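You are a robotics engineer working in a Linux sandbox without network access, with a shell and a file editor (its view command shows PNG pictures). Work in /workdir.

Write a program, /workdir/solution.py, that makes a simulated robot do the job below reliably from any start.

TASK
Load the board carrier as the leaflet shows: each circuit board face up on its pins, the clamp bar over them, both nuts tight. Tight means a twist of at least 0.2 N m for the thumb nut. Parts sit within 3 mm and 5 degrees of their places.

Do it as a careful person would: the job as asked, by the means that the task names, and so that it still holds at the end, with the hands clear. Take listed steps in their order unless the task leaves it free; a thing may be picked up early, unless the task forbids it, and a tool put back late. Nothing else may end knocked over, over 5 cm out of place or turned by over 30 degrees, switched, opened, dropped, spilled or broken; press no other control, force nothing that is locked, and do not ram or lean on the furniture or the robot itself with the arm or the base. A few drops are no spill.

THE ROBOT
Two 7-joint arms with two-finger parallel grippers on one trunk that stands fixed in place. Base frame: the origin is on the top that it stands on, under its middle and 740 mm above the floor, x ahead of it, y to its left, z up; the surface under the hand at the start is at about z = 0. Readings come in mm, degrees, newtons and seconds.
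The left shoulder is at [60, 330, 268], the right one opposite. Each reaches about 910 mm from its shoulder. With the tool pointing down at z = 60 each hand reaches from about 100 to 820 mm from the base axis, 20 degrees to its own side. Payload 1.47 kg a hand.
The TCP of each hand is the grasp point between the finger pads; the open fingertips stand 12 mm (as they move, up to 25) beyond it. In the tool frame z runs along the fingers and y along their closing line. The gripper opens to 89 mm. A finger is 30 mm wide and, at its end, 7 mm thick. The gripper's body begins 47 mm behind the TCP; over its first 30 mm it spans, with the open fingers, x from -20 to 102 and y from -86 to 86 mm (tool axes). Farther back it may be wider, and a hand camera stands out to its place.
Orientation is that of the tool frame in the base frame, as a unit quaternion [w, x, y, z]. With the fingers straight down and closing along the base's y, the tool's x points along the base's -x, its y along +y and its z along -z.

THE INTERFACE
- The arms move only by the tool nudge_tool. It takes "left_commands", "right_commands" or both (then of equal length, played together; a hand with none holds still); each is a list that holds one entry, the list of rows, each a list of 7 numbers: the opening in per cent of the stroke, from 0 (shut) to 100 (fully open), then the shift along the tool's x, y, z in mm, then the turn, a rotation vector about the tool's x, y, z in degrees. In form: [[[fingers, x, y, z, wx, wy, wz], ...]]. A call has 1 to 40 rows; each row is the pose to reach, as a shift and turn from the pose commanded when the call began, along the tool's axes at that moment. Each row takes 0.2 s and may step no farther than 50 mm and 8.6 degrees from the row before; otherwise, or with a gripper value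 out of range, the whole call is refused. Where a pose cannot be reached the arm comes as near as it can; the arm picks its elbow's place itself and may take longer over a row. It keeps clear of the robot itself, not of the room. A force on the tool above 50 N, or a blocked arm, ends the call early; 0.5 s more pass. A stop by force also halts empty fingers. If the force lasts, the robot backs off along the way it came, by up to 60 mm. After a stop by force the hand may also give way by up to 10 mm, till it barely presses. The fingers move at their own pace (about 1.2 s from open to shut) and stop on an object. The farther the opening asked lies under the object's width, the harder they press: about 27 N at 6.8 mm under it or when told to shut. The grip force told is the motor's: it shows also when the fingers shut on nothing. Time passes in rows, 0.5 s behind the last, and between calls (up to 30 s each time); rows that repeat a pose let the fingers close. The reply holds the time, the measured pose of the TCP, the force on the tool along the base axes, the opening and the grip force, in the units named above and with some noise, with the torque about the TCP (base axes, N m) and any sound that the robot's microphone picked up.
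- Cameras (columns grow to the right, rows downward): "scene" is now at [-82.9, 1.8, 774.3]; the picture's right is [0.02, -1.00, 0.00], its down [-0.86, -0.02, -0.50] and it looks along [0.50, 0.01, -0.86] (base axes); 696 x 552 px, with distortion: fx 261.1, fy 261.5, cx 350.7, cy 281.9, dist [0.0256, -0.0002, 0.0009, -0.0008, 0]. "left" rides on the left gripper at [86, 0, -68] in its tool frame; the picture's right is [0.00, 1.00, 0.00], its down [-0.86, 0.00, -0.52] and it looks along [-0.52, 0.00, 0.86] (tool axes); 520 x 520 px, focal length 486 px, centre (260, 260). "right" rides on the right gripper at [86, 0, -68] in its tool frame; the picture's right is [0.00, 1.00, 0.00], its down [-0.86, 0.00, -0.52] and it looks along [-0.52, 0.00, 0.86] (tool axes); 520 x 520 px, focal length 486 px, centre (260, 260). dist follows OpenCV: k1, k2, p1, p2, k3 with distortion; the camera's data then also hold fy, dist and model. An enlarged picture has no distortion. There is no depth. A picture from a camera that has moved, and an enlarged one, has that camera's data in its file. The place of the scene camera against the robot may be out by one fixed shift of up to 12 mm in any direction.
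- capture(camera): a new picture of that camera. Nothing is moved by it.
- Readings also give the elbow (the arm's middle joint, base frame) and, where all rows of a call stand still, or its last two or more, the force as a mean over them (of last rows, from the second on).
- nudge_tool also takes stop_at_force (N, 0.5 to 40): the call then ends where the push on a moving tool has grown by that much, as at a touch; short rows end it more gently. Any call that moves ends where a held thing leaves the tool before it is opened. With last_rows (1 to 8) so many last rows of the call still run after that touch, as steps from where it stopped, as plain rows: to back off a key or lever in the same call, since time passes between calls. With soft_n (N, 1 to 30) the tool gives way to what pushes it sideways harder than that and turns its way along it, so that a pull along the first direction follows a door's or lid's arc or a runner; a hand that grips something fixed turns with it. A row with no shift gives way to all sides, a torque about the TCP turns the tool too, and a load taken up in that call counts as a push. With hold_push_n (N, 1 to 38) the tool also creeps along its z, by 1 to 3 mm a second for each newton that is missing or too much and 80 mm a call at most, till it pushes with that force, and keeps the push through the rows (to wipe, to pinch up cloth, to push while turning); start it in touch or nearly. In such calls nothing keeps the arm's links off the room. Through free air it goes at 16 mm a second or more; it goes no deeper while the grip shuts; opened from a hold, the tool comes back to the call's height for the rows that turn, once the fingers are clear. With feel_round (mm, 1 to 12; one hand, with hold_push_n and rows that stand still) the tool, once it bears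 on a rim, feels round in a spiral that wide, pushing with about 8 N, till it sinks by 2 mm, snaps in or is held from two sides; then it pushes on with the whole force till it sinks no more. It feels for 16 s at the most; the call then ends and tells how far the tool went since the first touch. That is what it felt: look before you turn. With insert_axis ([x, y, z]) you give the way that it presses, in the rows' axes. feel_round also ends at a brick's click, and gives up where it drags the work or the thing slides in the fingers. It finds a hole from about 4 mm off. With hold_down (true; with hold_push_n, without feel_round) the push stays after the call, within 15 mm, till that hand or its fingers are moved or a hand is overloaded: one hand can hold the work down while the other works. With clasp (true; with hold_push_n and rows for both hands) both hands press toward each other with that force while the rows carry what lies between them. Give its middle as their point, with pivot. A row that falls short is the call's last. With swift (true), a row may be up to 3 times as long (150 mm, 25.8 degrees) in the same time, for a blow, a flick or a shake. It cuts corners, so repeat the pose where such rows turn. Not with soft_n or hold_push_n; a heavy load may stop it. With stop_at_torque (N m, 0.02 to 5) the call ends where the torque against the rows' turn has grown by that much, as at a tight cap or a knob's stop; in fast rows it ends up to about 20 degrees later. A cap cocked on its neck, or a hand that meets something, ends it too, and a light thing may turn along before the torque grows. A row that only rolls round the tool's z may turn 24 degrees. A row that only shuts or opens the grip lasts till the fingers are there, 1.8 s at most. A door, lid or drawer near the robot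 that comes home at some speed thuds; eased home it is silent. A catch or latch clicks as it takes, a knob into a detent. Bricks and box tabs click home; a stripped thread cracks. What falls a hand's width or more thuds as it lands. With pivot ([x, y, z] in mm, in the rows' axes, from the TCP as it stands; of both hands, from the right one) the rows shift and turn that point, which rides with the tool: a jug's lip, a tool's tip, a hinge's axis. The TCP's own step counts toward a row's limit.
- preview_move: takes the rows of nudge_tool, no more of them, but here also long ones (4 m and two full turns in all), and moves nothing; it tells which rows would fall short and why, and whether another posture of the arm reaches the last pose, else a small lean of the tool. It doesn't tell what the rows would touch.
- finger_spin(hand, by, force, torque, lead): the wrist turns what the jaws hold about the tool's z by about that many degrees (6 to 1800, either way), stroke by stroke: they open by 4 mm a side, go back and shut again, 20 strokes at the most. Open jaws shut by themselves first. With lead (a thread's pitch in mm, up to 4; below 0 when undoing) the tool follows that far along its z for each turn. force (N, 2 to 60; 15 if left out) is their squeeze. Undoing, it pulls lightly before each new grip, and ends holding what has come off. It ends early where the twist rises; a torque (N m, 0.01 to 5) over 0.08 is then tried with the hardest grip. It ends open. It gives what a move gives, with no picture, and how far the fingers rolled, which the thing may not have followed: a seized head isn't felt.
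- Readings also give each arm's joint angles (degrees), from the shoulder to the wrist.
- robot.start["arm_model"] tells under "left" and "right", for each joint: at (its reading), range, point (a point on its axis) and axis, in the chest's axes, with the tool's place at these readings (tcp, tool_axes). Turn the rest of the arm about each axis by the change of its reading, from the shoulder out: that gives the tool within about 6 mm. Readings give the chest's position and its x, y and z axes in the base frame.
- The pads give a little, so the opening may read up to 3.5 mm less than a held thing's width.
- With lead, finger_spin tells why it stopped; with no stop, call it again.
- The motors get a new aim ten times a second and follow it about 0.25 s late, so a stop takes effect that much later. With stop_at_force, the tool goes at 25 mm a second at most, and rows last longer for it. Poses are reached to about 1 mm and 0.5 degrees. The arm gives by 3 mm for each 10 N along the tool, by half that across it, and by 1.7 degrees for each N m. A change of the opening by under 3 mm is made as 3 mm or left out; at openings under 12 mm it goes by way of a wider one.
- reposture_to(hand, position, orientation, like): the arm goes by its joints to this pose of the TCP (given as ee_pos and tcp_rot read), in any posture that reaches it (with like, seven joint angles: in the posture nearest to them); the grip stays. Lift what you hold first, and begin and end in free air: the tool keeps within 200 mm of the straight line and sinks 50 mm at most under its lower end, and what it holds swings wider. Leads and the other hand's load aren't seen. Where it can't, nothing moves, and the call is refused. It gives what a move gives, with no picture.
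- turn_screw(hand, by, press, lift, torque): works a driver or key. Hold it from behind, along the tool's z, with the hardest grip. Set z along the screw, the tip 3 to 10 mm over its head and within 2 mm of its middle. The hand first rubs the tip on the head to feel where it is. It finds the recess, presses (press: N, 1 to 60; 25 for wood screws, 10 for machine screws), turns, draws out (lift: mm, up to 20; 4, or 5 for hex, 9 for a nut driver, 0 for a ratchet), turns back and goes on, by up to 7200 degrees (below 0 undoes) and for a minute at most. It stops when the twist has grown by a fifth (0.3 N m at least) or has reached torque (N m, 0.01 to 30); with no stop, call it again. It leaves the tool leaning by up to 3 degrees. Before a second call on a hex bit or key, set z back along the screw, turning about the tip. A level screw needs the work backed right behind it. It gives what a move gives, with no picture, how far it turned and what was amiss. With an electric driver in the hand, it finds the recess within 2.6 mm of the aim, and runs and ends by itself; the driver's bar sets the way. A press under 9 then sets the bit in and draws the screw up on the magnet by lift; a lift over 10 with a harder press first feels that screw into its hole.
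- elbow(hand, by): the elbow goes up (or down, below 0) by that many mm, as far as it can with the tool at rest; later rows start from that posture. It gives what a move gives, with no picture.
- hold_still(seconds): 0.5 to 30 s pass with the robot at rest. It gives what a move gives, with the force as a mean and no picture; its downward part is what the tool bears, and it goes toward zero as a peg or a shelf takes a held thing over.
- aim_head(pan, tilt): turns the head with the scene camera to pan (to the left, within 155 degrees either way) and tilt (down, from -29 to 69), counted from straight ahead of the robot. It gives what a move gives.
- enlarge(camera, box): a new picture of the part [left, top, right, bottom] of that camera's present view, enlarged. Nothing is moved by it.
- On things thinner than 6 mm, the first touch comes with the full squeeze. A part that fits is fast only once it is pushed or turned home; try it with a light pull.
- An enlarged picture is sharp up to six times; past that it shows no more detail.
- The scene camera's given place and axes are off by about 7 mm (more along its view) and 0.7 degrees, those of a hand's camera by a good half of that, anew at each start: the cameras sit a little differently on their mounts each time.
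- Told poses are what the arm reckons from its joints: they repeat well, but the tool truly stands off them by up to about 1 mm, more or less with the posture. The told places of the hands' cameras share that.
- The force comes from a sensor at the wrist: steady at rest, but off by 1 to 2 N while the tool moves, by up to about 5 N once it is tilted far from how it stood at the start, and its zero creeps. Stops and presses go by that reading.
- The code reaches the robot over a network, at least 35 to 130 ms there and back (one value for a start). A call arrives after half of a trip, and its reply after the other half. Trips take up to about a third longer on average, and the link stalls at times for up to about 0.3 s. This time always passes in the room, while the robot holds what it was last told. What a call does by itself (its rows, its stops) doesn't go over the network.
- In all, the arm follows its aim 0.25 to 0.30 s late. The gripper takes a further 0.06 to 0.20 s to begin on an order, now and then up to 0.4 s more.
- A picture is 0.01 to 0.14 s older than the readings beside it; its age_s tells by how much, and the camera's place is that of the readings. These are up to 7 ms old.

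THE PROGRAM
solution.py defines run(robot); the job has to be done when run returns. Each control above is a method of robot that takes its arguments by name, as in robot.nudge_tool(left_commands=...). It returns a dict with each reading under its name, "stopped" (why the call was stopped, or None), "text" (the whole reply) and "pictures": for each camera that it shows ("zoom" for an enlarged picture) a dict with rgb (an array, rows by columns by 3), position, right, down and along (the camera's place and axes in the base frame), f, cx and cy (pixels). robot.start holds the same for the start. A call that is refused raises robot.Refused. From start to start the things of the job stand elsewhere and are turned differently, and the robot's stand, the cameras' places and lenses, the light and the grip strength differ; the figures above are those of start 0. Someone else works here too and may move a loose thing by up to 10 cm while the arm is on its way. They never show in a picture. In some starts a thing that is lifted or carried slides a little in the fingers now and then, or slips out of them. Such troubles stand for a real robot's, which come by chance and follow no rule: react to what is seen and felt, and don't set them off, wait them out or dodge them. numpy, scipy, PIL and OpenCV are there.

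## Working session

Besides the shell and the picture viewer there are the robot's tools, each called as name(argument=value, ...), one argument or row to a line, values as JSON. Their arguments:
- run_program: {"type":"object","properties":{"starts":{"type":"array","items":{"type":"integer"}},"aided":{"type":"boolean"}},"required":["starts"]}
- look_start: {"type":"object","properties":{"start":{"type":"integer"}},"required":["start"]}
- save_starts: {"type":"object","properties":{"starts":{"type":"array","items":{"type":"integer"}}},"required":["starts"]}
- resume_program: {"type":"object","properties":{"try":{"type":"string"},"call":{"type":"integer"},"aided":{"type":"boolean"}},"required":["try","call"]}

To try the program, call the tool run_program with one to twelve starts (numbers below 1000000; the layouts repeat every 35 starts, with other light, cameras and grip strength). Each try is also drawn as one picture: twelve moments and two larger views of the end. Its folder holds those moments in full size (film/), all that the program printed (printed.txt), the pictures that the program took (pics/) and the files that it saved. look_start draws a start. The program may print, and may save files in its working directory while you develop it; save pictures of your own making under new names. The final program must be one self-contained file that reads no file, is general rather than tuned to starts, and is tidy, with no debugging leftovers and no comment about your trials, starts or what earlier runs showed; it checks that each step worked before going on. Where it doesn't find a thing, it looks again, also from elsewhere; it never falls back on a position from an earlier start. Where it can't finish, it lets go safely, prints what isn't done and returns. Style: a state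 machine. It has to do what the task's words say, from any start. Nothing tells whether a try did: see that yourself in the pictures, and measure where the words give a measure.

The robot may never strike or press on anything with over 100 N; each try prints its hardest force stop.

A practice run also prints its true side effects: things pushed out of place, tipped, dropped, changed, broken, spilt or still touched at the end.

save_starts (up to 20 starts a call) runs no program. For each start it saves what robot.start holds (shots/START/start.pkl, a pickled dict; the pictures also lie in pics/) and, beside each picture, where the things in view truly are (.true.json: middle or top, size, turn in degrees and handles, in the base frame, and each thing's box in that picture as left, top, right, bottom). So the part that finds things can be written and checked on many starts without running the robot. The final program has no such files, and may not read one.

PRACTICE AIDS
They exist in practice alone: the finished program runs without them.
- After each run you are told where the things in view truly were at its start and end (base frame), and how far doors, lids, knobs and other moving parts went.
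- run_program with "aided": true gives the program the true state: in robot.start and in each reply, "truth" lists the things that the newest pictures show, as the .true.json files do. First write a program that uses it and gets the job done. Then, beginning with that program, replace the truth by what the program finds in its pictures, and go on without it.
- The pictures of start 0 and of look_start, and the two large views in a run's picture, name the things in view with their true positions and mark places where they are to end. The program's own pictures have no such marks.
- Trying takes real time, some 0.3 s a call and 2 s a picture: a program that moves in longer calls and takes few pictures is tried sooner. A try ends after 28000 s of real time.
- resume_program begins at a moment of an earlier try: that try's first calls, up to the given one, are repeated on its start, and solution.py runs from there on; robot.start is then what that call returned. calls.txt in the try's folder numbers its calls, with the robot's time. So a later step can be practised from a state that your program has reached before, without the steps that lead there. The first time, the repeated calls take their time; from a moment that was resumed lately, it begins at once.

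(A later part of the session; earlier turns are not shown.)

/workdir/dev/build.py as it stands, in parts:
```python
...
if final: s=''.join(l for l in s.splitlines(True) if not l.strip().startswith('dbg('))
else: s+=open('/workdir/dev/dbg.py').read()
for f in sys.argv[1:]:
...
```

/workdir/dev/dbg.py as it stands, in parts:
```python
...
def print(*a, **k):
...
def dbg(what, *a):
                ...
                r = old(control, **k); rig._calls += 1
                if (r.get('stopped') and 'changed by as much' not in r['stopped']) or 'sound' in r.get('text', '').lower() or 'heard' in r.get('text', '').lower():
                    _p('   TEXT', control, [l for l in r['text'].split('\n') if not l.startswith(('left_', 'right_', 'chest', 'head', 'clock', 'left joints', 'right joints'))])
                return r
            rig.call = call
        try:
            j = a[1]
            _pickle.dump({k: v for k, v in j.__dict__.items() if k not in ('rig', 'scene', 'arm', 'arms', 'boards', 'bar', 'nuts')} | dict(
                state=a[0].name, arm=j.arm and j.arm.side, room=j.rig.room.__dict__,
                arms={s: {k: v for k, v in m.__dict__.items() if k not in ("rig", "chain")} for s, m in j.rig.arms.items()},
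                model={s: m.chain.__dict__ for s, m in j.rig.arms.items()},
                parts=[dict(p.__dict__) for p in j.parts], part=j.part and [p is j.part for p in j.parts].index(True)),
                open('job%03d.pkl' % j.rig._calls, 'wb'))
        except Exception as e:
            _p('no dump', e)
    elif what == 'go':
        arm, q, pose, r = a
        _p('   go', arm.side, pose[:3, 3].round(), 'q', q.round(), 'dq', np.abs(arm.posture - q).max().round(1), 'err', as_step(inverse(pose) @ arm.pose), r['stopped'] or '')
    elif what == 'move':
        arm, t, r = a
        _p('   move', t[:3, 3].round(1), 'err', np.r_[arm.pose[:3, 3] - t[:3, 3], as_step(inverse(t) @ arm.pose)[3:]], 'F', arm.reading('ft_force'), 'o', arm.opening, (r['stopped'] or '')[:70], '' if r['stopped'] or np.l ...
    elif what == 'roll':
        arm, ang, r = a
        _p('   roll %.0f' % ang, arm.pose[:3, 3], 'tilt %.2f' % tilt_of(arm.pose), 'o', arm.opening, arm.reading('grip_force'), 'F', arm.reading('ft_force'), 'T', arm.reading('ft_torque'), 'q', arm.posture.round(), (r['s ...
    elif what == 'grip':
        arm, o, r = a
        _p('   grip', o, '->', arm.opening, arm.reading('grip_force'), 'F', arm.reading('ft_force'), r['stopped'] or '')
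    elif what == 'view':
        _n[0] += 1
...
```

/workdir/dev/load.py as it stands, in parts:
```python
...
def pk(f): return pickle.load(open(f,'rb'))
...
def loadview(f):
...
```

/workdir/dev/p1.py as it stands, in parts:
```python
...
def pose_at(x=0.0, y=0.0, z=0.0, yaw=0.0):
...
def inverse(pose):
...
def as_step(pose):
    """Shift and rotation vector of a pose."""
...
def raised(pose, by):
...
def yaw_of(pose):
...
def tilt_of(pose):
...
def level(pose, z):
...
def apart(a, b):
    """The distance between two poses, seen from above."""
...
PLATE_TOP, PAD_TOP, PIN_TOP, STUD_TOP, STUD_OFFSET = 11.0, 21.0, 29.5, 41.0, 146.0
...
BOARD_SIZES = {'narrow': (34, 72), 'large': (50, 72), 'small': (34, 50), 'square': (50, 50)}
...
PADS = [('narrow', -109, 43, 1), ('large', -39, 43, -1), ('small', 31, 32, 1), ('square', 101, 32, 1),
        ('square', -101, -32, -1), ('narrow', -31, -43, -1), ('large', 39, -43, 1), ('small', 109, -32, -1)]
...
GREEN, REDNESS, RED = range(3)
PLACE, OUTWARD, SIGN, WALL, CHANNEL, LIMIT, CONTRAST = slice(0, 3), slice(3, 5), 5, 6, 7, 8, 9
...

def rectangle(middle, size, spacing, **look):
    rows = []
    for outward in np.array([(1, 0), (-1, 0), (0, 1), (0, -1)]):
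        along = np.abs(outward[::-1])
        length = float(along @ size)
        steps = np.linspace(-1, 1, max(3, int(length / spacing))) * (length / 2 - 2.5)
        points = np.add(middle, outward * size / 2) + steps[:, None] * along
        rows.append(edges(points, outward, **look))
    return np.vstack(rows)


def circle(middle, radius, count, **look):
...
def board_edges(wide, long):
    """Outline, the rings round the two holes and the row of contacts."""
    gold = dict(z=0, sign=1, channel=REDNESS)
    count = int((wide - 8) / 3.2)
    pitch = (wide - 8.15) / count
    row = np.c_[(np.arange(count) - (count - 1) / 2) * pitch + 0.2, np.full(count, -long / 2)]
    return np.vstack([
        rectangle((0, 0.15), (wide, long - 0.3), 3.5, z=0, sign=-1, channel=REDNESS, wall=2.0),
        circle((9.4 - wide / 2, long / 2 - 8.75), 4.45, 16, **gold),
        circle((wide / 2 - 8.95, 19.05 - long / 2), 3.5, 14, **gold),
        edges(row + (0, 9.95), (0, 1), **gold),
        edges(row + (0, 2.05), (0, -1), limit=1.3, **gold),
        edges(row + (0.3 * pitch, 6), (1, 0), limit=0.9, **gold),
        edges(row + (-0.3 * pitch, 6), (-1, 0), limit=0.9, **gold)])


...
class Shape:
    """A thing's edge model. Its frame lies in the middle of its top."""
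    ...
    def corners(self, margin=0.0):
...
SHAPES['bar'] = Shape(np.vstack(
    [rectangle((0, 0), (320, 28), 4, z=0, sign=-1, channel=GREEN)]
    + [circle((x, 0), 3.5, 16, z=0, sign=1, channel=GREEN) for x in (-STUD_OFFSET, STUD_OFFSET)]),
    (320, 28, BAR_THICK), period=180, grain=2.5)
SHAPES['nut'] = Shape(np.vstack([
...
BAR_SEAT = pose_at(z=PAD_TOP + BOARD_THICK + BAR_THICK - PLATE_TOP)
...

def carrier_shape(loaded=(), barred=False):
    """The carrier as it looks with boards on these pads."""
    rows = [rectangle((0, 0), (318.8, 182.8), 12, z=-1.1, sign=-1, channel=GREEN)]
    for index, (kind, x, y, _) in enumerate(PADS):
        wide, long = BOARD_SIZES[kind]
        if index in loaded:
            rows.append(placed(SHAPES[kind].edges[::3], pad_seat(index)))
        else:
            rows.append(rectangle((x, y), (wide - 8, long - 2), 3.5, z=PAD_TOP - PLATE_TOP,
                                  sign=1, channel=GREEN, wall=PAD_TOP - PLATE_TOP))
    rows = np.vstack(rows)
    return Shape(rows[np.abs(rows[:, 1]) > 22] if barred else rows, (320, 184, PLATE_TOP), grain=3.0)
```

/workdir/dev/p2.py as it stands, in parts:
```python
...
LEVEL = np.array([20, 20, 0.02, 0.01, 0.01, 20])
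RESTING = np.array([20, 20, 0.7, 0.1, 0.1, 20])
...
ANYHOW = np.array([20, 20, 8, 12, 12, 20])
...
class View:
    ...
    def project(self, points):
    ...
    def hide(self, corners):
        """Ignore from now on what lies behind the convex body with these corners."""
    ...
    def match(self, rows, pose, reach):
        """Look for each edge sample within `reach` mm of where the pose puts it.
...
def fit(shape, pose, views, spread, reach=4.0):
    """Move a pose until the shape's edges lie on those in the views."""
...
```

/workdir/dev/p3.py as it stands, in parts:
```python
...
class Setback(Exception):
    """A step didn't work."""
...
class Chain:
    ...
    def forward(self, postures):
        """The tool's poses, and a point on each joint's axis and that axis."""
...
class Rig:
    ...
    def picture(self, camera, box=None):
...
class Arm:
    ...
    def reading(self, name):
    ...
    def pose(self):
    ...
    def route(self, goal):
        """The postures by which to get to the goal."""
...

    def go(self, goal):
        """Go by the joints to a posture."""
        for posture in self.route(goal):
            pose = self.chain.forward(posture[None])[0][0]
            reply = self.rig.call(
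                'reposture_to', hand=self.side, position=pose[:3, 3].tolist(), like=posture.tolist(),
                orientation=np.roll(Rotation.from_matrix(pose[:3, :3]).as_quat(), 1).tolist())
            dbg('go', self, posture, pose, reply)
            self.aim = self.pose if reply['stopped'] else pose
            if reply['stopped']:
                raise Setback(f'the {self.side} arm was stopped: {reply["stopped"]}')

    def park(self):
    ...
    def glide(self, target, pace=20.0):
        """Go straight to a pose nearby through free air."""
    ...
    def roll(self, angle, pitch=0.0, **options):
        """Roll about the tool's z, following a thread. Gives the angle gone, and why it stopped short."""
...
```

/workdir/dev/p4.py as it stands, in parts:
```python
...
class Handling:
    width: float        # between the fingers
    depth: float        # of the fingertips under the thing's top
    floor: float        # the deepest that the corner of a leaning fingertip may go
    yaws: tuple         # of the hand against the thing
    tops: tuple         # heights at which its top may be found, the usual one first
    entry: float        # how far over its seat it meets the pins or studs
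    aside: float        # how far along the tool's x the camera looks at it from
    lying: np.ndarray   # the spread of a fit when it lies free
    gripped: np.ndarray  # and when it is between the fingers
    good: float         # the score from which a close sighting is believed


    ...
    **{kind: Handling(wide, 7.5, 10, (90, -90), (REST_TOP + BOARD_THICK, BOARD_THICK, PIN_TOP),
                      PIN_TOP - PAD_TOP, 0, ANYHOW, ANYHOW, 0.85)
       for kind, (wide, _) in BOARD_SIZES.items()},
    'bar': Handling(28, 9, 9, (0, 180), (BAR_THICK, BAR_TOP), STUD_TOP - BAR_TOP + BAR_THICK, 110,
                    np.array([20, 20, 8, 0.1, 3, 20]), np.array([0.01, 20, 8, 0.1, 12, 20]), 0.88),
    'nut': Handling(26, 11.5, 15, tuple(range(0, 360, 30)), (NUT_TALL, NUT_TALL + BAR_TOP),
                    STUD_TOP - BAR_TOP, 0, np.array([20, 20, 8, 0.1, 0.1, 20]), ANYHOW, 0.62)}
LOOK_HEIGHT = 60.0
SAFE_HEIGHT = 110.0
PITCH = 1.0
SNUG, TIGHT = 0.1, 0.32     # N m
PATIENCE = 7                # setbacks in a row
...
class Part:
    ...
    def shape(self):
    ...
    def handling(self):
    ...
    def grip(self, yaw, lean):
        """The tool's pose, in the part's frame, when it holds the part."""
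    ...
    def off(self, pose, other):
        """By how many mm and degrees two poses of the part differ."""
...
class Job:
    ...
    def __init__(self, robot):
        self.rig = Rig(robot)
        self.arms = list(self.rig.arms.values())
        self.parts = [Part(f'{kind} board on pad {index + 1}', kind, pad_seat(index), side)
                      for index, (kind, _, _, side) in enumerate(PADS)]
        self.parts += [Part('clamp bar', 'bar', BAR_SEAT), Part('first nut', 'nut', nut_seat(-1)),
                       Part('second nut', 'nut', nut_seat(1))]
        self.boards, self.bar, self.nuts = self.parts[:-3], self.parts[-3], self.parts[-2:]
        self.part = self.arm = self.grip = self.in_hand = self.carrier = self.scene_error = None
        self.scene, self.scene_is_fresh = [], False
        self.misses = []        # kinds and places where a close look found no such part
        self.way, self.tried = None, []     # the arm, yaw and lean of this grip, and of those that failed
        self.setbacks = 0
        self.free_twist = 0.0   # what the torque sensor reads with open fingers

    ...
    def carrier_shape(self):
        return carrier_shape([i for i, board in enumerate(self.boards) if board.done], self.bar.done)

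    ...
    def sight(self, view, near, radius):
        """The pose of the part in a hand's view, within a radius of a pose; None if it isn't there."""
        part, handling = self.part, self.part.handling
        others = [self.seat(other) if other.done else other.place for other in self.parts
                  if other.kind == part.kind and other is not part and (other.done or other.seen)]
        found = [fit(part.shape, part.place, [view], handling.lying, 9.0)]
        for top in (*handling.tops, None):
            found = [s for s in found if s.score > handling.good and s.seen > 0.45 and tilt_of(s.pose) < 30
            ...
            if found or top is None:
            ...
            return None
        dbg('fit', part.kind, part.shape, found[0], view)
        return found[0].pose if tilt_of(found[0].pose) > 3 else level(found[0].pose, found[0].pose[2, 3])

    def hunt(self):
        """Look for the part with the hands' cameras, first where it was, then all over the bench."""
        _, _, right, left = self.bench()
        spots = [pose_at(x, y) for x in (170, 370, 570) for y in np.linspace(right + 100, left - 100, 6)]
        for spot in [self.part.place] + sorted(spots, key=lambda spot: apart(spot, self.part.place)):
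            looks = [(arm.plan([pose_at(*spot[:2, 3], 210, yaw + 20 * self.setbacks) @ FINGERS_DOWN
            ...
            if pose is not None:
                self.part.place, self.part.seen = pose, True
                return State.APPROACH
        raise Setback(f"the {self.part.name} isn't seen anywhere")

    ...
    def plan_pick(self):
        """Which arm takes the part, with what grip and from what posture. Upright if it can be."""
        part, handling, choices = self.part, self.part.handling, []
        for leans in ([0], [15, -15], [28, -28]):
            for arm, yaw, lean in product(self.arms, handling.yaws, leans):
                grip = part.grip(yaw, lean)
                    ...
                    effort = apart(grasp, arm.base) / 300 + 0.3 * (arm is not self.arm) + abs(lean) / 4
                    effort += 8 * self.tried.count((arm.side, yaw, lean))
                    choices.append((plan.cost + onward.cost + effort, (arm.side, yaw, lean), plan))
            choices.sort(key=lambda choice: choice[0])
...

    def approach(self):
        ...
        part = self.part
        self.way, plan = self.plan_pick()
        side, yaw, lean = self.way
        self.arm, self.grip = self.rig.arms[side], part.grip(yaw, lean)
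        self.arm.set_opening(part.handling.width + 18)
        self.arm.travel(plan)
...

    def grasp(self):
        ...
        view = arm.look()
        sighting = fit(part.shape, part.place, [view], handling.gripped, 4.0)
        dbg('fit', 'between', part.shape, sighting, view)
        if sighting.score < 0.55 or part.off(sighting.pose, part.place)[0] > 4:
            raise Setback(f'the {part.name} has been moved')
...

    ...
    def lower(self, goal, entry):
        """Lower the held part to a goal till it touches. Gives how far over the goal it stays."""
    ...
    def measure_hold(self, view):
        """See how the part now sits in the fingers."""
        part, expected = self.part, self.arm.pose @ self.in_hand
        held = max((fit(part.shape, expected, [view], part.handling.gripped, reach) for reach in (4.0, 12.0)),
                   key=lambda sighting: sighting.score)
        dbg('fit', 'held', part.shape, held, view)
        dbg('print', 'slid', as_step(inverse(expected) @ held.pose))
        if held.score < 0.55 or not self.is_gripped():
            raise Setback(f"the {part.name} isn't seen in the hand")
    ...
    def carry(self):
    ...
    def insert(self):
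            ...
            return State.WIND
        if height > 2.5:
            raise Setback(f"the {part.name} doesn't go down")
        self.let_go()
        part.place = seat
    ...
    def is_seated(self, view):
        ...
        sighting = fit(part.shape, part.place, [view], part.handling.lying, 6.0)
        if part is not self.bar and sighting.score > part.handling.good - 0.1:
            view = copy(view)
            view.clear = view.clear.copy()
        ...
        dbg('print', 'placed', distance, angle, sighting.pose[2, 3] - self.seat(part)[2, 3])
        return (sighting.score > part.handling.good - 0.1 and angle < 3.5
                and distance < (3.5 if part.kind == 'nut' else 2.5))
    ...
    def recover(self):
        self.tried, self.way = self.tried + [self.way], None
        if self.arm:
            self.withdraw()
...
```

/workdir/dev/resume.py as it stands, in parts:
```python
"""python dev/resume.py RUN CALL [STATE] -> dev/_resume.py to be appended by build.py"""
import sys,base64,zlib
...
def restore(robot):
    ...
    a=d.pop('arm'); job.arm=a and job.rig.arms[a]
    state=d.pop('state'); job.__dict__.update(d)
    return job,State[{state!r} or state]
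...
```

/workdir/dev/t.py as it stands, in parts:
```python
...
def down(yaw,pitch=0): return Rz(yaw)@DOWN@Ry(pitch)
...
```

resume_program(
  try="runs/016_start37",
  call=54,
)

```text
start 37: the program ran to its end; ended at 121 s after 27 calls; force stops 0; side effects: none; picture: runs/021_start37/film.png
truly, at the start (base frame, mm): board carrier middle [292.0, -9.0, 20.0], turned -92.0 degrees; narrow circuit board middle [332.0, 302.0, 16.0], turned -90.0 degrees; large circuit board middle [186.0, -331.0, 16.0], turned -59.0 degrees; small circuit board middle [236.0, 302.0, 16.0], turned -90.0 degrees; square circuit board middle [332.0, 218.0, 16.0], turned -90.0 degrees; square circuit board middle [269.0, -282.0, 16.0], turned 121.0 degrees; narrow circuit board middle [229.0, -403.0, 16.0], turned 121.0 degrees; large circuit board middle [236.0, 218.0, 16.0], turned 90.0 degrees; small circuit board middle [312.0, -354.0, 16.0], turned 121.0 degrees; clamp bar middle [472.0, -96.0, 6.0], turned 89.0 degrees; thumb nut middle [348.0, 413.0, 9.0], turned 153.0 degrees; thumb nut middle [441.0, -294.0, 9.0], turned 113.0 degrees; leaflet middle [615.0, -39.0, 133.0], turned -91.0 degrees; board rest middle [284.0, 260.0, 8.0], turned -90.0 degrees; board rest middle [249.0, -343.0, 8.0], turned -59.0 degrees
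truly, at the end (base frame, mm): board carrier middle [292.0, -9.0, 20.0], turned -92.0 degrees; narrow circuit board middle [340.0, 98.0, 22.0], turned -92.0 degrees; large circuit board middle [186.0, -331.0, 16.0], turned -59.0 degrees; square circuit board middle [332.0, 218.0, 16.0], turned -90.0 degrees; square circuit board middle [269.0, -282.0, 16.0], turned 121.0 degrees; narrow circuit board middle [229.0, -403.0, 16.0], turned 121.0 degrees; large circuit board middle [236.0, 218.0, 16.0], turned 90.0 degrees; small circuit board middle [312.0, -354.0, 16.0], turned 121.0 degrees; clamp bar middle [472.0, -96.0, 6.0], turned 89.0 degrees; thumb nut middle [441.0, -294.0, 9.0], turned 113.0 degrees; board rest middle [284.0, 260.0, 8.0], turned -90.0 degrees
```

```bash
cd /workdir; cat runs/021*/log.txt | cut -c1-330 | sed 's/  */ /g'
```

```text
 move [ 187.3 -331.7 130. ] err [-0.07 -0.16 0. -0.06 -0.02 -0.02] F [0.2 0.1 0. ] o 67.6 
 go left [493. 254. 478.] q [ 70. 0. -60. 75. 0. 105. 0.] dq 8.1 err [-0.36 -0.15 -0.35 -0.13 -0.1 0.22] 
 grip 52 -> 51.6 0.1 F [0.5 0.6 0.1] 
[1.89, -28.44, -17.02, 167.02, -12.24, 40.99, -26] from ok [ 62. 0. -52. 75. 0. 105. -0.] 0.8s -> ok [ 2. -28. -17. 167. -12. 41. -26.] 2.5s
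[1.89, -28.44, -17.02, 167.02, -12.24, 40.99, -26] from ok [ 26. -48. -1. 158. -1. 69. -70.] 1.7s -> ok [ 1. -28. -16. 167. -12. 41. -26.] 1.6s
[-40.87, -55.94, 55.03, 170.35, 50.37, 61.8, -54] from ok [ 59. 0. -50. 75. 0. 105. -0.] 2.5s -> REFUSED
 up 10 ok [-38. -56. 51. 170. 46. 62. -52.] 2.8s
 preview every row is in reach
 then REFUSED
[-40.87, -55.94, 55.03, 170.35, 50.37, 61.8, -54] from ok [ 26. -47. -1. 158. -1. 69. -70.] 2.1s -> REFUSED
 up 10 ok [-39. -55. 51. 170. 46. 62. -52.] 2.1s
 preview every row is in reach
 then REFUSED
[-40.66, -55.87, 54.71, 170.33, 50.06, 61.78, 126] from ok [ 61. 1. -51. 74. 0. 105. -0.] 2.9s -> REFUSED
 up 10 ok [-40. -57. 52. 170. 47. 63. 127.] 3.3s
 preview every row is in reach
 then REFUSED
[-40.66, -55.87, 54.71, 170.33, 50.06, 61.78, 126] from ok [ 26. -47. -1. 158. -1. 69. -70.] 4.7s -> REFUSED
 up 10 ok [-39. -57. 52. 170. 47. 63. 127.] 4.6s
 preview every row is in reach
 then REFUSED
```

```bash
cd /workdir; cat > dev/reg.py <<'EOF'
import sys,re; sys.path.insert(0,'/workdir/dev')
from off import *
def cases(runs):
    for run in runs:
        call=None
        for line in open(f'/workdir/runs/{run}/log.txt'):
            m=re.match(r'STATE (\w+) .* call (\d+)',line)
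            if m: state,call=m.group(1),int(m.group(2)); first=True; continue
            m=re.match(r'   fit (\w+) (v\d+_(left|right)) ',line)
            if m and first and state in('APPROACH','GRASP','INSERT','VERIFY'):
                first=False
                d=pk(f'/workdir/runs/{run}/job{call:03d}.pkl')
                if d['state']!=state and not (state=='APPROACH' and d['state'] in('CHOOSE',)): continue
                part=Part(**d['parts'][d['part']]); v=loadview(f'/workdir/runs/{run}/{m.group(2)}.pkl'); v.name=m.group(2)
                exp=d['arms'][d['arm']]['aim']@d['in_hand'] if state=='INSERT' else part.place
                yield run,state,part,v,exp,d
EOF
cat > /tmp/a.py <<'EOF'
import sys; sys.path.insert(0,'/workdir/dev')
from reg import *
C=[c for c in cases(['019_start6','019_start37']) if c[2].kind in BOARD_SIZES]
pickle.dump(C,open('/tmp/C.pkl','wb'))
# channel values at gold, board, per view
for run,state,part,v,exp,d in C[::4]:
    s=fit(part.shape,exp,[v],ANYHOW,6.0); w,l=BOARD_SIZES[part.kind]
    rgb=np.asarray(v.picture['rgb'])
    def at(p):
        x=v.project(carry(s.pose,[p]))[0].round().astype(int); return rgb[x[1]-1:x[1]+2,x[0]-1:x[0]+2].reshape(-1,3).mean(0).round()
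    print(run[-2:],state[:3],part.kind[:3],'%.2f'%s.score,'ring',at((9.4-w/2+3.7,l/2-8.75,0)),'board',at((5,l/2-6,0)),'near contacts',at((0,-l/2+1,0)), at((0.2+(1.6 if int((w-8)/3.2)%2==0 else 0),-l/2+6,0)))
EOF
python /tmp/a.py
```

```text
t6 APP nar 1.00 ring [246.  81.  46.] board [174.   2.   7.] near contacts [172.  15.   3.] [244.  78.  42.]
t6 APP lar 1.00 ring [244.  77.  41.] board [157.   4.   7.] near contacts [186.  34.   8.] [242.  86.  46.]
t6 APP sma 1.00 ring [247.  74.  35.] board [162.   0.   7.] near contacts [161.  13.   2.] [242.  65.  21.]
t6 APP sma 1.00 ring [244.  82.  47.] board [167.   5.   7.] near contacts [172.  11.   6.] [248.  82.  45.]
t6 VER sma 1.00 ring [244. 108.  66.] board [198.  18.   7.] near contacts [206.  32.  10.] [249. 118.  68.]
t6 VER squ 0.93 ring [255. 155.  89.] board [255. 176.  99.] near contacts [218.  33.   7.] [255. 155.  90.]
t6 INS squ 0.55 ring [176.  21.   6.] board [156.   4.   4.] near contacts [170.  25.   4.] [238.  67.  17.]
t6 VER squ 1.00 ring [244.  96.  57.] board [186.  14.   6.] near contacts [182.  11.   4.] [247. 101.  60.]
t6 VER nar 0.99 ring [230.  94.  57.] board [184.  14.   6.] near contacts [171.   7.   6.] [241. 104.  62.]
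t6 GRA lar 0.49 ring [220.  69.  33.] board [146.   9.   6.] near contacts [113.   6.   5.] [189.  37.   5.]
t6 VER lar 1.00 ring [255. 166. 100.] board [254.  96.  53.] near contacts [214.  37.   7.] [254. 143.  87.]
t6 INS sma 0.44 ring [162.  49.  22.] board [166.  15.   8.] near contacts [156.   9.   9.] [245.  57.   7.]
t6 VER sma 0.93 ring [236. 101.  55.] board [189.  24.   8.] near contacts [213.  74.  42.] [240. 167. 100.]
37 VER nar 0.99 ring [255. 100.  57.] board [212.   3.   9.] near contacts [217.  32.  10.] [255. 153.  91.]
37 VER lar 0.99 ring [255. 113.  66.] board [187.   6.   8.] near contacts [207.  52.  33.] [254. 175. 110.]
37 INS sma 0.44 ring [105.  16.   6.] board [141.   4.   8.] near contacts [186.  13.   0.] [186.  11.   4.]
37 INS sma 0.80 ring [243.  56.   9.] board [128.   6.   8.] near contacts [231.  59.  12.] [255. 142.  81.]
37 INS sma 0.82 ring [141.   7.   8.] board [127.  10.   8.] near contacts [223.  42.   7.] [251. 161.  94.]
37 VER sma 1.00 ring [253. 124.  77.] board [200.  12.   8.] near contacts [229.  20.   8.] [250. 175. 113.]
37 VER squ 0.96 ring [254.  89.  49.] board [179.   5.   9.] near contacts [187.  25.   8.] [255.  87.  44.]
37 VER squ 0.99 ring [249.  99.  59.] board [195.   6.   7.] near contacts [173.   5.   3.] [249.  87.  47.]
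37 VER nar 1.00 ring [255. 180. 112.] board [254.  43.  17.] near contacts [189.  20.   7.] [255. 112.  62.]
37 VER lar 0.98 ring [254. 130.  79.] board [216.   4.   8.] near contacts [196.   9.   5.] [255. 114.  65.]
37 VER sma 0.95 ring [249.  92.  52.] board [192.   5.   6.] near contacts [172.   4.   5.] [249.  86.  44.]
```

```bash
cd /workdir; sed -i 's/gold = dict(z=0, sign=1, channel=REDNESS)/gold = dict(z=0, sign=-1, channel=GREEN)/' dev/p1.py
cat > /tmp/a.py <<'EOF'
import sys; sys.path.insert(0,'/workdir/dev')
from reg import *
C=pk('/tmp/C.pkl')
G=np.array([0.5,20,8,12,4,0.7])
res={}
for run,state,part,v,exp,d in C:
    sp=G if state=='INSERT' else ANYHOW
    s=fit(part.shape,exp,[v],sp,4.0 if state!='APPROACH' else 9.0)
    if state=='INSERT' or s.score<0.93: print(run[-2:],v.name,state[:3],part.kind[:3],'%.2f %.2f'%(s.score,s.seen),as_step(inverse(exp)@s.pose))
    w,l=BOARD_SIZES[part.kind]; E=part.shape.edges; n=int((w-8)/3.2); n0=len(E)-30-4*n
    groups={'sideX+':E[:n0][E[:n0,3]>0],'sideX-':E[:n0][E[:n0,3]<0],'endY+':E[:n0][E[:n0,4]>0],'endY-':E[:n0][E[:n0,4]<0],'big':E[n0:n0+16],'small':E[n0+16:n0+30],'c+y':E[n0+30:n0+30+n],'c-y':E[n0+30+n:n0+30+2*n],'c+x':E[n0+30+2*n:n0+30+3*n],'c-x':E[n0+30+3*n:]}
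    if state=='INSERT' and s.score<0.9: continue
    for k,g in groups.items():
        try: pts,rate,off,found=v.match(g,s.pose,0.7)
        except Exception: continue
        if len(off): res.setdefault((k,state[:3]),[]).append((np.median(off[found]*g[0,SIGN]) if found.any() else np.nan,np.mean(found&(np.abs(off)<1.5))))
for k in sorted(res): a=np.array(res[k]); print(k,len(a),'%.2f+-%.2f ok %.2f'%(np.nanmean(a[:,0]),np.nanstd(a[:,0]),a[:,1].mean()))
EOF
python /tmp/a.py
```

```text
t6 v015_left INS nar 1.00 0.78 [-0.36 -0.46  0.22 -0.46  1.61 -0.17]
t6 v019_left INS lar 1.00 0.83 [-0.43 -0.2   0.72 -0.37 -1.5  -0.03]
t6 v028_left GRA sma 0.93 1.00 [ 0.11 -0.03  0.2   0.11 -0.13  0.  ]
t6 v038_left GRA sma 0.93 1.00 [ 0.2   0.55  0.04  0.22 -0.04 -0.03]
t6 v039_left INS sma 0.95 0.78 [-0.38  0.45  0.55  0.32 -0.33 -0.29]
t6 v040_left INS sma 0.95 0.78 [-0.22  0.2   0.98  0.31 -0.35 -0.27]
t6 v044_right INS squ 0.97 0.80 [ 0.7  -0.85  1.31 -0.1   1.82  0.36]
t6 v048_right INS squ 0.73 0.83 [ 0.35 -3.04 -2.47 -0.51  1.    0.18]
t6 v049_right INS squ 0.80 0.81 [ 0.08  0.34  0.92  2.03  1.4  -0.34]
t6 v056_left INS squ 1.00 0.80 [ 0.64  0.45  1.16 -0.31  1.86 -0.21]
t6 v060_left INS nar 1.00 0.78 [ 0.32 -0.49  1.18  0.12  0.92  0.03]
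t6 v085_left GRA lar 0.89 1.00 [-0.09 -0.03  0.27 -0.01 -0.02  0.03]
t6 v093_left INS lar 0.98 0.85 [ 0.84 -0.15  0.69 -0.14  1.92  0.35]
t6 v097_right INS sma 1.00 0.75 [-0.05  0.62  0.89 -0.01 -1.59  0.24]
t6 v098_right INS sma 1.00 0.76 [ 0.38  0.89  0.31 -0.04 -1.6   0.22]
t6 v105_right INS sma 0.98 0.76 [ 0.    0.36  0.09 -0.71  2.03  0.32]
t6 v106_right VER sma 0.93 1.00 [ 0.08 -0.35 -0.72  0.35 -0.25  0.11]
37 v015_left INS nar 1.00 0.78 [-0.18  0.14  0.47 -0.09 -0.11 -0.14]
37 v019_left INS lar 0.99 0.81 [ 0.07  0.11  0.55 -0.13 -1.87  0.57]
37 v023_right INS sma 1.00 0.75 [ 0.56 -0.9   0.2  -0.48 -1.19  0.19]
37 v024_right INS sma 1.00 0.75 [ 0.21 -0.39 -0.09 -0.47 -1.2   0.17]
37 v031_left INS sma 1.00 0.74 [-0.75  0.31  1.31 -0.1  -1.5   0.15]
37 v032_left INS sma 1.00 0.74 [0.32 0.05 0.45 0.25 0.21 0.02]
37 v039_right INS sma 1.00 0.74 [ 0.38  0.22  0.43  0.02 -2.14  0.26]
37 v040_right INS sma 1.00 0.75 [-0.97  2.09  1.22  0.7  -1.26  2.64]
37 v047_right INS sma 1.00 0.76 [ 0.24  0.5  -0.49 -0.25  0.82 -0.26]
37 v051_left INS squ 1.00 0.81 [-0.19 -1.12  1.3   0.37 -2.56  0.02]
37 v053_left APP squ 0.92 1.00 [ 0.8   0.64  0.27 -0.2   0.47  0.2 ]
37 v055_left INS squ 1.00 0.82 [ 0.44 -0.79  0.75 -0.03  1.61  0.25]
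37 v059_right INS nar 1.00 0.64 [ 0.24 -0.44  0.18 -0.37  1.24 -0.08]
37 v063_right INS lar 1.00 0.83 [-0.83 -0.45  0.39 -0.06  1.2   0.13]
37 v067_right INS sma 1.00 0.76 [-0.37  1.4  -1.28 -0.25  1.53  0.15]
('big', 'APP') 26 -0.15+-0.14 ok 1.00
('big', 'GRA') 24 -0.06+-0.14 ok 1.00
('big', 'INS') 25 -0.08+-0.16 ok 1.00
('big', 'VER') 16 -0.10+-0.15 ok 0.97
('c+x', 'APP') 26 -0.04+-0.15 ok 1.00
('c+x', 'GRA') 24 0.07+-0.16 ok 1.00
('c+x', 'INS') 25 0.08+-0.15 ok 1.00
('c+x', 'VER') 16 -0.00+-0.11 ok 1.00
('c+y', 'APP') 26 -0.02+-0.15 ok 1.00
('c+y', 'GRA') 24 -0.04+-0.18 ok 1.00
('c+y', 'INS') 25 0.03+-0.22 ok 1.00
('c+y', 'VER') 16 -0.05+-0.12 ok 1.00
('c-x', 'APP') 26 -0.04+-0.19 ok 1.00
('c-x', 'GRA') 24 0.18+-0.12 ok 1.00
('c-x', 'INS') 25 0.13+-0.14 ok 1.00
('c-x', 'VER') 16 -0.05+-0.13 ok 1.00
('c-y', 'APP') 26 0.04+-0.25 ok 1.00
('c-y', 'GRA') 23 0.11+-0.31 ok 0.99
('c-y', 'INS') 24 0.07+-0.24 ok 1.00
('c-y', 'VER') 16 0.10+-0.23 ok 1.00
('endY+', 'APP') 26 -0.01+-0.19 ok 0.92
('endY+', 'GRA') 24 0.15+-0.29 ok 0.94
('endY+', 'INS') 25 0.20+-0.33 ok 0.95
('endY+', 'VER') 16 0.03+-0.25 ok 0.98
('endY-', 'APP') 26 0.00+-0.22 ok 0.99
('endY-', 'GRA') 23 -0.11+-0.34 ok 0.90
('endY-', 'INS') 24 0.05+-0.42 ok 0.99
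('endY-', 'VER') 16 0.00+-0.41 ok 0.94
('sideX+', 'APP') 26 -0.01+-0.07 ok 1.00
('sideX+', 'GRA') 24 -0.07+-0.06 ok 0.97
('sideX+', 'INS') 20 -0.20+-0.17 ok 1.00
('sideX+', 'VER') 16 -0.02+-0.08 ok 0.99
('sideX-', 'APP') 26 0.05+-0.17 ok 0.98
('sideX-', 'GRA') 24 -0.07+-0.09 ok 0.99
('sideX-', 'INS') 24 -0.20+-0.22 ok 1.00
('sideX-', 'VER') 16 0.03+-0.13 ok 1.00
('small', 'APP') 26 -0.06+-0.13 ok 1.00
('small', 'GRA') 24 -0.02+-0.12 ok 1.00
('small', 'INS') 25 -0.02+-0.12 ok 1.00
('small', 'VER') 16 0.02+-0.14 ok 0.94
```

```bash
cd /workdir; cat > /tmp/a.py <<'EOF'
import sys; sys.path.insert(0,'/workdir/dev')
from reg import *
C=[c for c in cases(['019_start6','019_start37']) if c[2].kind in ('bar','nut')]
pickle.dump(C,open('/tmp/C2.pkl','wb'))
for run,state,part,v,exp,d in C:
    if part.kind!='bar' or state=='INSERT': continue
    z=12 if exp[0,3]>400 else 34.6
    e=level(exp,z) if z==12 else d['carrier']@BAR_SEAT
    s=fit(part.shape,e,[v],LEVEL,6.0); E=part.shape.edges
    out=[]
    for k,g in dict(side=E[:-32][np.abs(E[:-32,4])>0],end=E[:-32][np.abs(E[:-32,3])>0],hole=E[-32:]).items():
        try: pts,rate,off,found=v.match(g,s.pose,0.7)
        except Exception: continue
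        if found.any(): out.append('%s %.2fpx %.2fmm ok %.2f'%(k,np.median(off[found]*g[0,SIGN]),np.median(off[found]*g[0,SIGN]/np.linalg.norm(rate[found],axis=1)),found.mean()))
    print(run[-2:],v.name,state[:3],s.pose[:3,3],out)
v=loadview('/workdir/runs/019_start37/v051_left.pkl'); a=cv2.resize(np.asarray(v.picture['rgb'])[215:315,335:435],None,fx=6,fy=6,interpolation=cv2.INTER_CUBIC)
v=loadview('/workdir/runs/019_start6/v048_right.pkl'); b=cv2.resize(np.asarray(v.picture['rgb'])[230:330,355:455],None,fx=6,fy=6,interpolation=cv2.INTER_CUBIC)
cv2.imwrite('/workdir/m0.png',np.hstack([a,b])[...,::-1])
EOF
python /tmp/a.py
```

```text
t6 v111_right APP [489.4  -78.27  11.99] ['side -0.35px -0.14mm ok 1.00', 'end -0.03px -0.01mm ok 1.00', 'hole 0.87px 0.26mm ok 1.00']
t6 v112_right GRA [489.86 -77.68  11.99] ['side -0.26px -0.05mm ok 1.00']
t6 v119_right APP [489.46 -78.12  11.99] ['side -0.30px -0.12mm ok 1.00', 'end 0.03px 0.01mm ok 1.00', 'hole 0.88px 0.27mm ok 1.00']
t6 v120_right GRA [488.75 -78.59  11.99] ['side -0.50px -0.10mm ok 1.00']
t6 v122_right VER [263.54  34.73  35.12] ['side -0.49px -0.17mm ok 1.00', 'hole -0.02px -0.01mm ok 1.00']
t6 v127_left APP [262.4   35.02  34.59] ['side -0.24px -0.08mm ok 1.00', 'end -0.12px -0.03mm ok 1.00', 'hole 1.60px 0.45mm ok 0.69']
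t6 v133_right APP [262.98  35.26  34.59] ['side -0.37px -0.15mm ok 1.00', 'end -0.14px -0.04mm ok 1.00', 'hole 1.92px 0.58mm ok 0.94']
t6 v139_right APP [263.95  35.37  34.59] ['side -0.29px -0.11mm ok 1.00', 'end -0.07px -0.02mm ok 1.00', 'hole 1.42px 0.42mm ok 0.75']
t6 v144_right APP [263.6   35.33  34.6 ] ['side -0.41px -0.15mm ok 1.00', 'end 0.06px 0.02mm ok 1.00', 'hole 1.23px 0.41mm ok 1.00']
t6 v149_right APP [263.42  35.25  34.6 ] ['side -0.49px -0.18mm ok 1.00', 'end -0.01px -0.00mm ok 1.00', 'hole 1.40px 0.48mm ok 1.00']
37 v073_right APP [472.53 -96.67  11.99] ['side -0.49px -0.19mm ok 1.00', 'end 0.03px 0.01mm ok 1.00', 'hole 0.82px 0.24mm ok 1.00']
37 v074_right GRA [472.78 -97.34  11.99] ['side -0.75px -0.14mm ok 1.00']
37 v076_right VER [292.19  -9.24  34.78] ['side -0.51px -0.20mm ok 1.00']
37 v081_left APP [292.41  -9.1   34.6 ] ['side -0.41px -0.15mm ok 0.90', 'end -0.09px -0.02mm ok 1.00', 'hole 1.81px 0.50mm ok 0.75']
37 v087_right APP [292.5   -9.05  34.6 ] ['side -0.66px -0.25mm ok 1.00', 'end -0.22px -0.06mm ok 1.00', 'hole 1.53px 0.44mm ok 0.75']
37 v088_right VER [292.5   -9.02  34.54] ['side -0.64px -0.24mm ok 1.00', 'end -0.24px -0.07mm ok 1.00', 'hole 1.65px 0.48mm ok 0.75']
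```

View /workdir/m0.png

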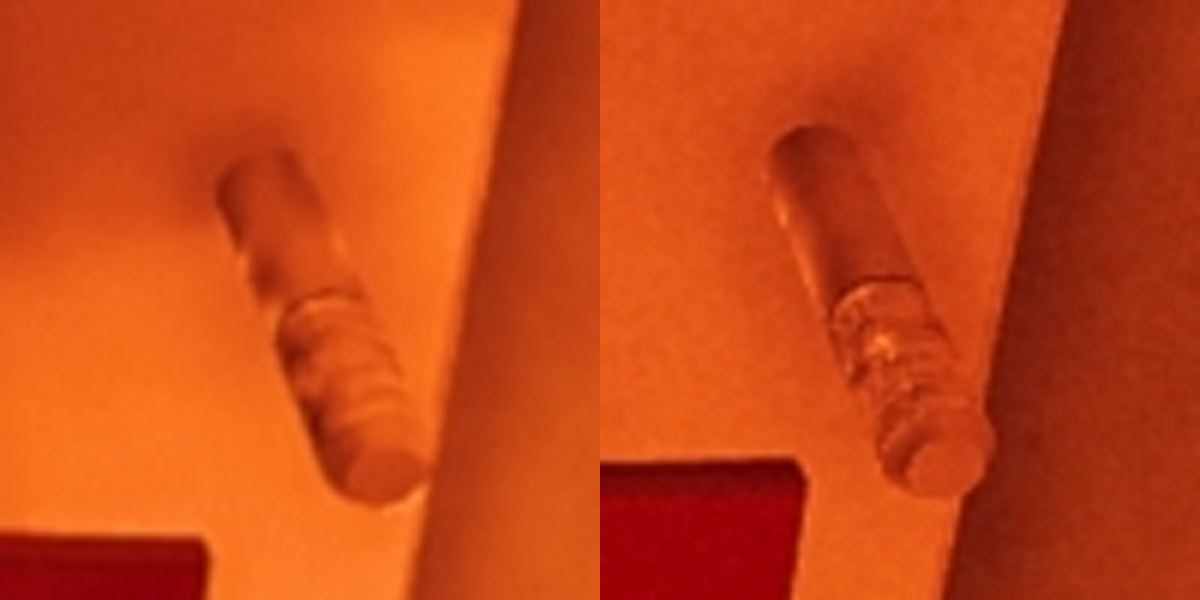

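```bash
cd /workdir; cat > /tmp/a.py <<'EOF'
import sys; sys.path.insert(0,'/workdir/dev')
from reg import *
C=pk('/tmp/C2.pkl')
plate=Shape(rectangle((0, 0), (318.8, 182.8), 3, z=-1.1, sign=-1, channel=GREEN))
for run,state,part,v,exp,d in C:
    if part.kind!='bar' or state not in('INSERT','VERIFY'): continue
    if state=='VERIFY': exp=part.place
    b=fit(part.shape,exp,[v],part.handling.gripped if state=='INSERT' else LEVEL,4.0)
    v.hide(carry(b.pose,part.shape.corners(2)))
    s=fit(carrier_shape(range(8),True),d['carrier'],[v],RESTING,6.0)
    p=fit(plate,s.pose,[v],np.array([0.01,20,0.7,0.1,0.1,20]),2.5)
    print(run[-2:],v.name,state[:3],'bar yaw %.2f'%yaw_of(b.pose),'all',as_step(s.pose)[[0,1,2,5]],'%.2f'%s.score,'plate-all',as_step(inverse(s.pose)@p.pose)[[0,1,2,5]],'%.2f %.2f'%(p.score,p.seen), 'bar-plate',as_step(inverse(p.pose)@b.pose)[[1,5]] if state=='VERIFY' else '')
EOF
python /tmp/a.py
```

```text
t6 v113_right INS bar yaw 145.96 all [263.86  35.33  10.89 146.32] 0.91 plate-all [ 0.    0.14 -0.26 -0.12] 1.00 0.27 bar-plate 
t6 v114_right INS bar yaw 146.53 all [263.96  35.35  11.   146.33] 0.91 plate-all [ 0.    0.11 -0.27 -0.12] 1.00 0.27 bar-plate 
t6 v121_right INS bar yaw 146.19 all [263.44  34.24  11.54 146.31] 0.86 plate-all [-0.   -0.14 -0.28 -0.07] 1.00 0.27 bar-plate 
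t6 v122_right VER bar yaw 146.16 all [264.07  33.96  11.46 146.25] 0.86 plate-all [ 0.   -0.14 -0.1  -0.12] 1.00 0.27 bar-plate [-0.2   0.04]
37 v075_right INS bar yaw 88.27 all [292.4   -9.33  11.15 -92.07] 0.93 plate-all [ 0.    0.02 -0.34  0.02] 1.00 0.27 bar-plate 
37 v076_right VER bar yaw 87.88 all [292.14  -9.33  11.36 -92.03] 0.87 plate-all [ 0.    0.01 -0.49  0.05] 1.00 0.28 bar-plate [  0.02 179.86]
37 v088_right VER bar yaw 87.91 all [292.43  -8.38  10.9  -91.91] 0.86 plate-all [-0.   -0.02 -0.84  0.01] 0.86 0.36 bar-plate [  0.13 179.81]
```

```bash
cd /workdir; python - <<'EOF'
def sub(f,a,b):
    p=open(f).read(); assert p.count(a)==1,(f,a,p.count(a)); open(f,'w').write(p.replace(a,b))
sub('dev/p1.py',"""    [rectangle((0, 0), (320, 28), 4, z=0, sign=-1, channel=GREEN)]
    + [circle((x, 0), 3.5, 16, z=0, sign=1, channel=GREEN) for x in (-STUD_OFFSET, STUD_OFFSET)]),
""","""    [rectangle((0, 0), (320, 27.7), 7, least=12, z=0, sign=-1, channel=GREEN)]
    + [circle((x, 0), 3.75, 14, z=0, sign=1, channel=GREEN) for x in (-STUD_OFFSET, STUD_OFFSET)]),
""")
sub('dev/p1.py',"def rectangle(middle, size, spacing, **look):","def rectangle(middle, size, spacing, least=3, **look):")
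sub('dev/p1.py',"max(3, int(length / spacing))","max(least, int(length / spacing))")
sub('dev/p1.py','''def carrier_shape(loaded=(), barred=False):
    """The carrier as it looks with boards on these pads."""
    rows = [rectangle((0, 0), (318.8, 182.8), 12, z=-1.1, sign=-1, channel=GREEN)]
''','''def carrier_shape(loaded=()):
    """The carrier as it looks with boards on these pads. Once it is full, the bar may hide its middle."""
    full = len(loaded) == len(PADS)
    rows = [rectangle((0, 0), (318.8, 182.8), 3 if full else 10, z=-1.1, sign=-1, channel=GREEN)]
''')
sub('dev/p1.py',"> 22] if barred else rows","> 22] if full else rows")
sub('dev/p4.py',"if board.done], self.bar.done)","if board.done])")
sub('dev/p3.py','''    def go(self, goal):
        """Go by the joints to a posture."""
        for posture in self.route(goal):
            pose = self.chain.forward(posture[None])[0][0]
            reply = self.rig.call(
                'reposture_to', hand=self.side, position=pose[:3, 3].tolist(), like=posture.tolist(),
                orientation=np.roll(Rotation.from_matrix(pose[:3, :3]).as_quat(), 1).tolist())
            dbg('go', self, posture, pose, reply)
            self.aim = self.pose if reply['stopped'] else pose
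            if reply['stopped']:
                raise Setback(f'the {self.side} arm was stopped: {reply["stopped"]}')
''','''    def reposture(self, posture):
        """Go by the joints to a posture. If that is refused, end higher up and come straight down."""
        pose = self.chain.forward(posture[None])[0][0]
        orientation = np.roll(Rotation.from_matrix(pose[:3, :3]).as_quat(), 1).tolist()
        for lift in (0, 15, 35, 70):
            try:
                reply = self.rig.call('reposture_to', hand=self.side, orientation=orientation,
                                      position=raised(pose, lift)[:3, 3].tolist(), like=posture.tolist())
            except Setback:
                dbg('print', 'refused', self.posture, posture, lift)
                continue
            dbg('go', self, posture, pose, reply)
            self.aim = self.pose if reply['stopped'] else raised(pose, lift)
            if reply['stopped']:
                raise Setback(f'the {self.side} arm was stopped: {reply["stopped"]}')
            if lift:
                self.glide(pose)
            return
        raise Setback(f'the {self.side} arm finds no way')

    def go(self, goal):
        for posture in self.route(goal):
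            self.reposture(posture)
''')
sub('dev/p4.py',"""                      PIN_TOP - PAD_TOP, 0, ANYHOW, ANYHOW, 0.85)""","""                      PIN_TOP - PAD_TOP, 0, ANYHOW, np.array([0.7, 20, 8, 12, 4, 1.5]), 0.85)""")
sub('dev/p4.py',"np.array([0.01, 20, 8, 0.1, 12, 20]), 0.88)","np.array([0.01, 20, 8, 0.1, 12, 20]), 0.78)")
sub('dev/p4.py',"""        dbg('fit', part.kind, part.shape, found[0], view)
        return found[0].pose if tilt_of(found[0].pose) > 3 else level(found[0].pose, found[0].pose[2, 3])
""","""        dbg('fit', part.kind, part.shape, found[0], view)
        pose = found[0].pose
        if tilt_of(pose) > 3:
            return pose
        top = next((top for top in handling.tops if abs(top - pose[2, 3]) < 1.5), pose[2, 3])
        pose = fit(part.shape, level(pose, top), [view], LEVEL, 1.8).pose
        return level(pose, top)
""")
sub('dev/p4.py',"""                self.part.place, self.part.seen = pose, True
""","""                self.part.place, self.part.seen, self.misses = pose, True, []
""")
sub('dev/p4.py',"""                    effort += 8 * self.tried.count((arm.side, yaw, lean))
""","""                    effort += 8 * tried.count((arm.side, yaw, lean))
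""")
sub('dev/p4.py',"""        part, handling, choices = self.part, self.part.handling, []
""","""        part, handling, choices = self.part, self.part.handling, []
        tried = [way for way, place in self.tried if apart(place, part.place) < 8]
""")
sub('dev/p4.py',"""        self.way, plan = self.plan_pick()
        side, yaw, lean = self.way
        self.arm, self.grip = self.rig.arms[side], part.grip(yaw, lean)
""","""        (side, yaw, lean), plan = self.plan_pick()
        self.arm, self.grip = self.rig.arms[side], part.grip(yaw, lean)
        self.tried.append(((side, yaw, lean), part.place))
""")
sub('dev/p4.py',"""        self.way, self.tried = None, []     # the arm, yaw and lean of this grip, and of those that failed
""","""        self.tried = []         # the arms and grips that the part has been gone for with, and where
""")
sub('dev/p4.py',"""        self.tried, self.way = self.tried + [self.way], None
""","")
sub('dev/p4.py',"""        sighting = fit(part.shape, part.place, [view], handling.gripped, 4.0)
        dbg('fit', 'between', part.shape, sighting, view)
        if sighting.score < 0.55 or""","""        sighting = fit(part.shape, part.place, [view], handling.lying, 4.0)
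        dbg('fit', 'between', part.shape, sighting, view)
        if sighting.score < handling.fair or""")
sub('dev/p4.py',"""    good: float         # the score from which a close sighting is believed
""","""    good: float         # the score from which it is believed to be seen
    fair: float         # and from which it is believed to be still there
""")
sub('dev/p4.py',"12, 4, 1.5]), 0.85)","12, 4, 1.5]), 0.85, 0.72)")
sub('dev/p4.py',"12, 20]), 0.78)","12, 20]), 0.78, 0.7)")
sub('dev/p4.py',"ANYHOW, 0.62)}","ANYHOW, 0.62, 0.52)}")
sub('dev/p4.py',"""        held = max((fit(part.shape, expected, [view], part.handling.gripped, reach) for reach in (4.0, 12.0)),
                   key=lambda sighting: sighting.score)
""","""        for slide, reach in product((0, 5, -5, 10, -10), (1.8, 4.0, 9.0)):
            start = self.arm.pose @ pose_at(x=slide) @ self.in_hand
            sighting = fit(part.shape, start, [view], part.handling.gripped, reach)
            if held is None or sighting.score > held.score + 0.04:
                held = sighting
""")
sub('dev/p4.py',"""        part, expected = self.part, self.arm.pose @ self.in_hand
""","""        part, held = self.part, None
""")
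sub('dev/p4.py',"""as_step(inverse(expected) @ held.pose))
        if held.score < 0.55 or""","""as_step(inverse(self.arm.pose @ self.in_hand) @ held.pose))
        if held.score < part.handling.fair or""")
sub('dev/p4.py',"""        if part is not self.bar and sighting.score > part.handling.good - 0.1:
""","""        if sighting.score > part.handling.fair:
""")
sub('dev/p4.py',"(sighting.score > part.handling.good - 0.1 and angle","(sighting.score > part.handling.fair and angle")
sub('dev/p4.py',"""        if height > 2.5:
            raise Setback(f"the {part.name} doesn't go down")
""","""        for x, y, yaw in FEELS:
            if height > SEATED:
                height = self.lower(seat @ pose_at(x, y, 0, yaw), height - 2)
        if height > SEATED:
            raise Setback(f"the {part.name} doesn't go down")
""")
sub('dev/p4.py',"""PITCH = 1.0
""","""SEATED = 2.8                # how far over its seat a part may stop
FEELS = [(0, 0.7, 0), (0, -0.7, 0), (0.7, 0, 0), (-0.7, 0, 0), (0, 0, 0.3), (0, 0, -0.3),
         (1.6, 0, 0), (-1.6, 0, 0), (0, 1.6, 0), (0, -1.6, 0)]     # shifts and turns to try where it catches
PITCH = 1.0
""")
sub('dev/dbg.py',"""'F', arm.reading('ft_force'), 'o', arm.opening, (r""","""'F', arm.reading('ft_force'), 'T', arm.reading('ft_torque'), 'o', arm.opening, (r""")
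sub('dev/dbg.py',"state=a[0].name, arm=","readings={k: v for k, v in j.rig.readings.items() if k not in ('pictures', 'truth')}, state=a[0].name, arm=")
sub('dev/resume.py',"    state=d.pop('state');","    d.pop('readings',None); state=d.pop('state');")
EOF
cat dev/t_survey.py
```

```text
import sys; sys.path.insert(0,'/workdir/dev')
from load import *
def near(T,name,pose):
    c=[t for t in T if name in t['name']]
    if not c: return '?'
    t=min(c,key=lambda t:np.hypot(*(np.array(t['centre'][:2])-pose[:2,3])))
    return '%5.0f %5.0f y%5.0f'%(*(pose[:2,3]-t['centre'][:2]),wrap(yaw_of(pose)-t['yaw']))
for s in map(int,sys.argv[1:]):
    d=f'/workdir/runs/009_start{s}/'; T=truth(s)
    t0=time.time()
    whole=View(pk(d+'s.pkl')['pic']); tiles=[View(pk(d+f't{i}.pkl')['pic']) for i in range(3)]
    print('== start',s,[t.channels[0].shape for t in tiles], tiles[0].focal, whole.focal)
    R=(100,660,-500,620)
    for f in search(carrier_shape(),tiles,(150,450,-200,300),PLATE_TOP,count=2)[:2]:
        print('carrier',near(T,'carrier',f.pose),'%.2f %.2f'%(f.score,f.seen),'%.1f'%(time.time()-t0))
    for k in SHAPES:
        z={'bar':12,'nut':18}.get(k,16.6)
        for f in search(SHAPES[k],tiles,R,z,count=4)[:4]:
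            print('%-8s'%k,near(T,k,f.pose),'%.2f %.2f'%(f.score,f.seen),'%.1f'%(time.time()-t0))
    L=find_leaflet(whole,(440,620,-260,280))
    print('leaflet',None if L is None else near(T,'leaflet',L), find_bench_edge(whole),'%.1f'%(time.time()-t0))
```

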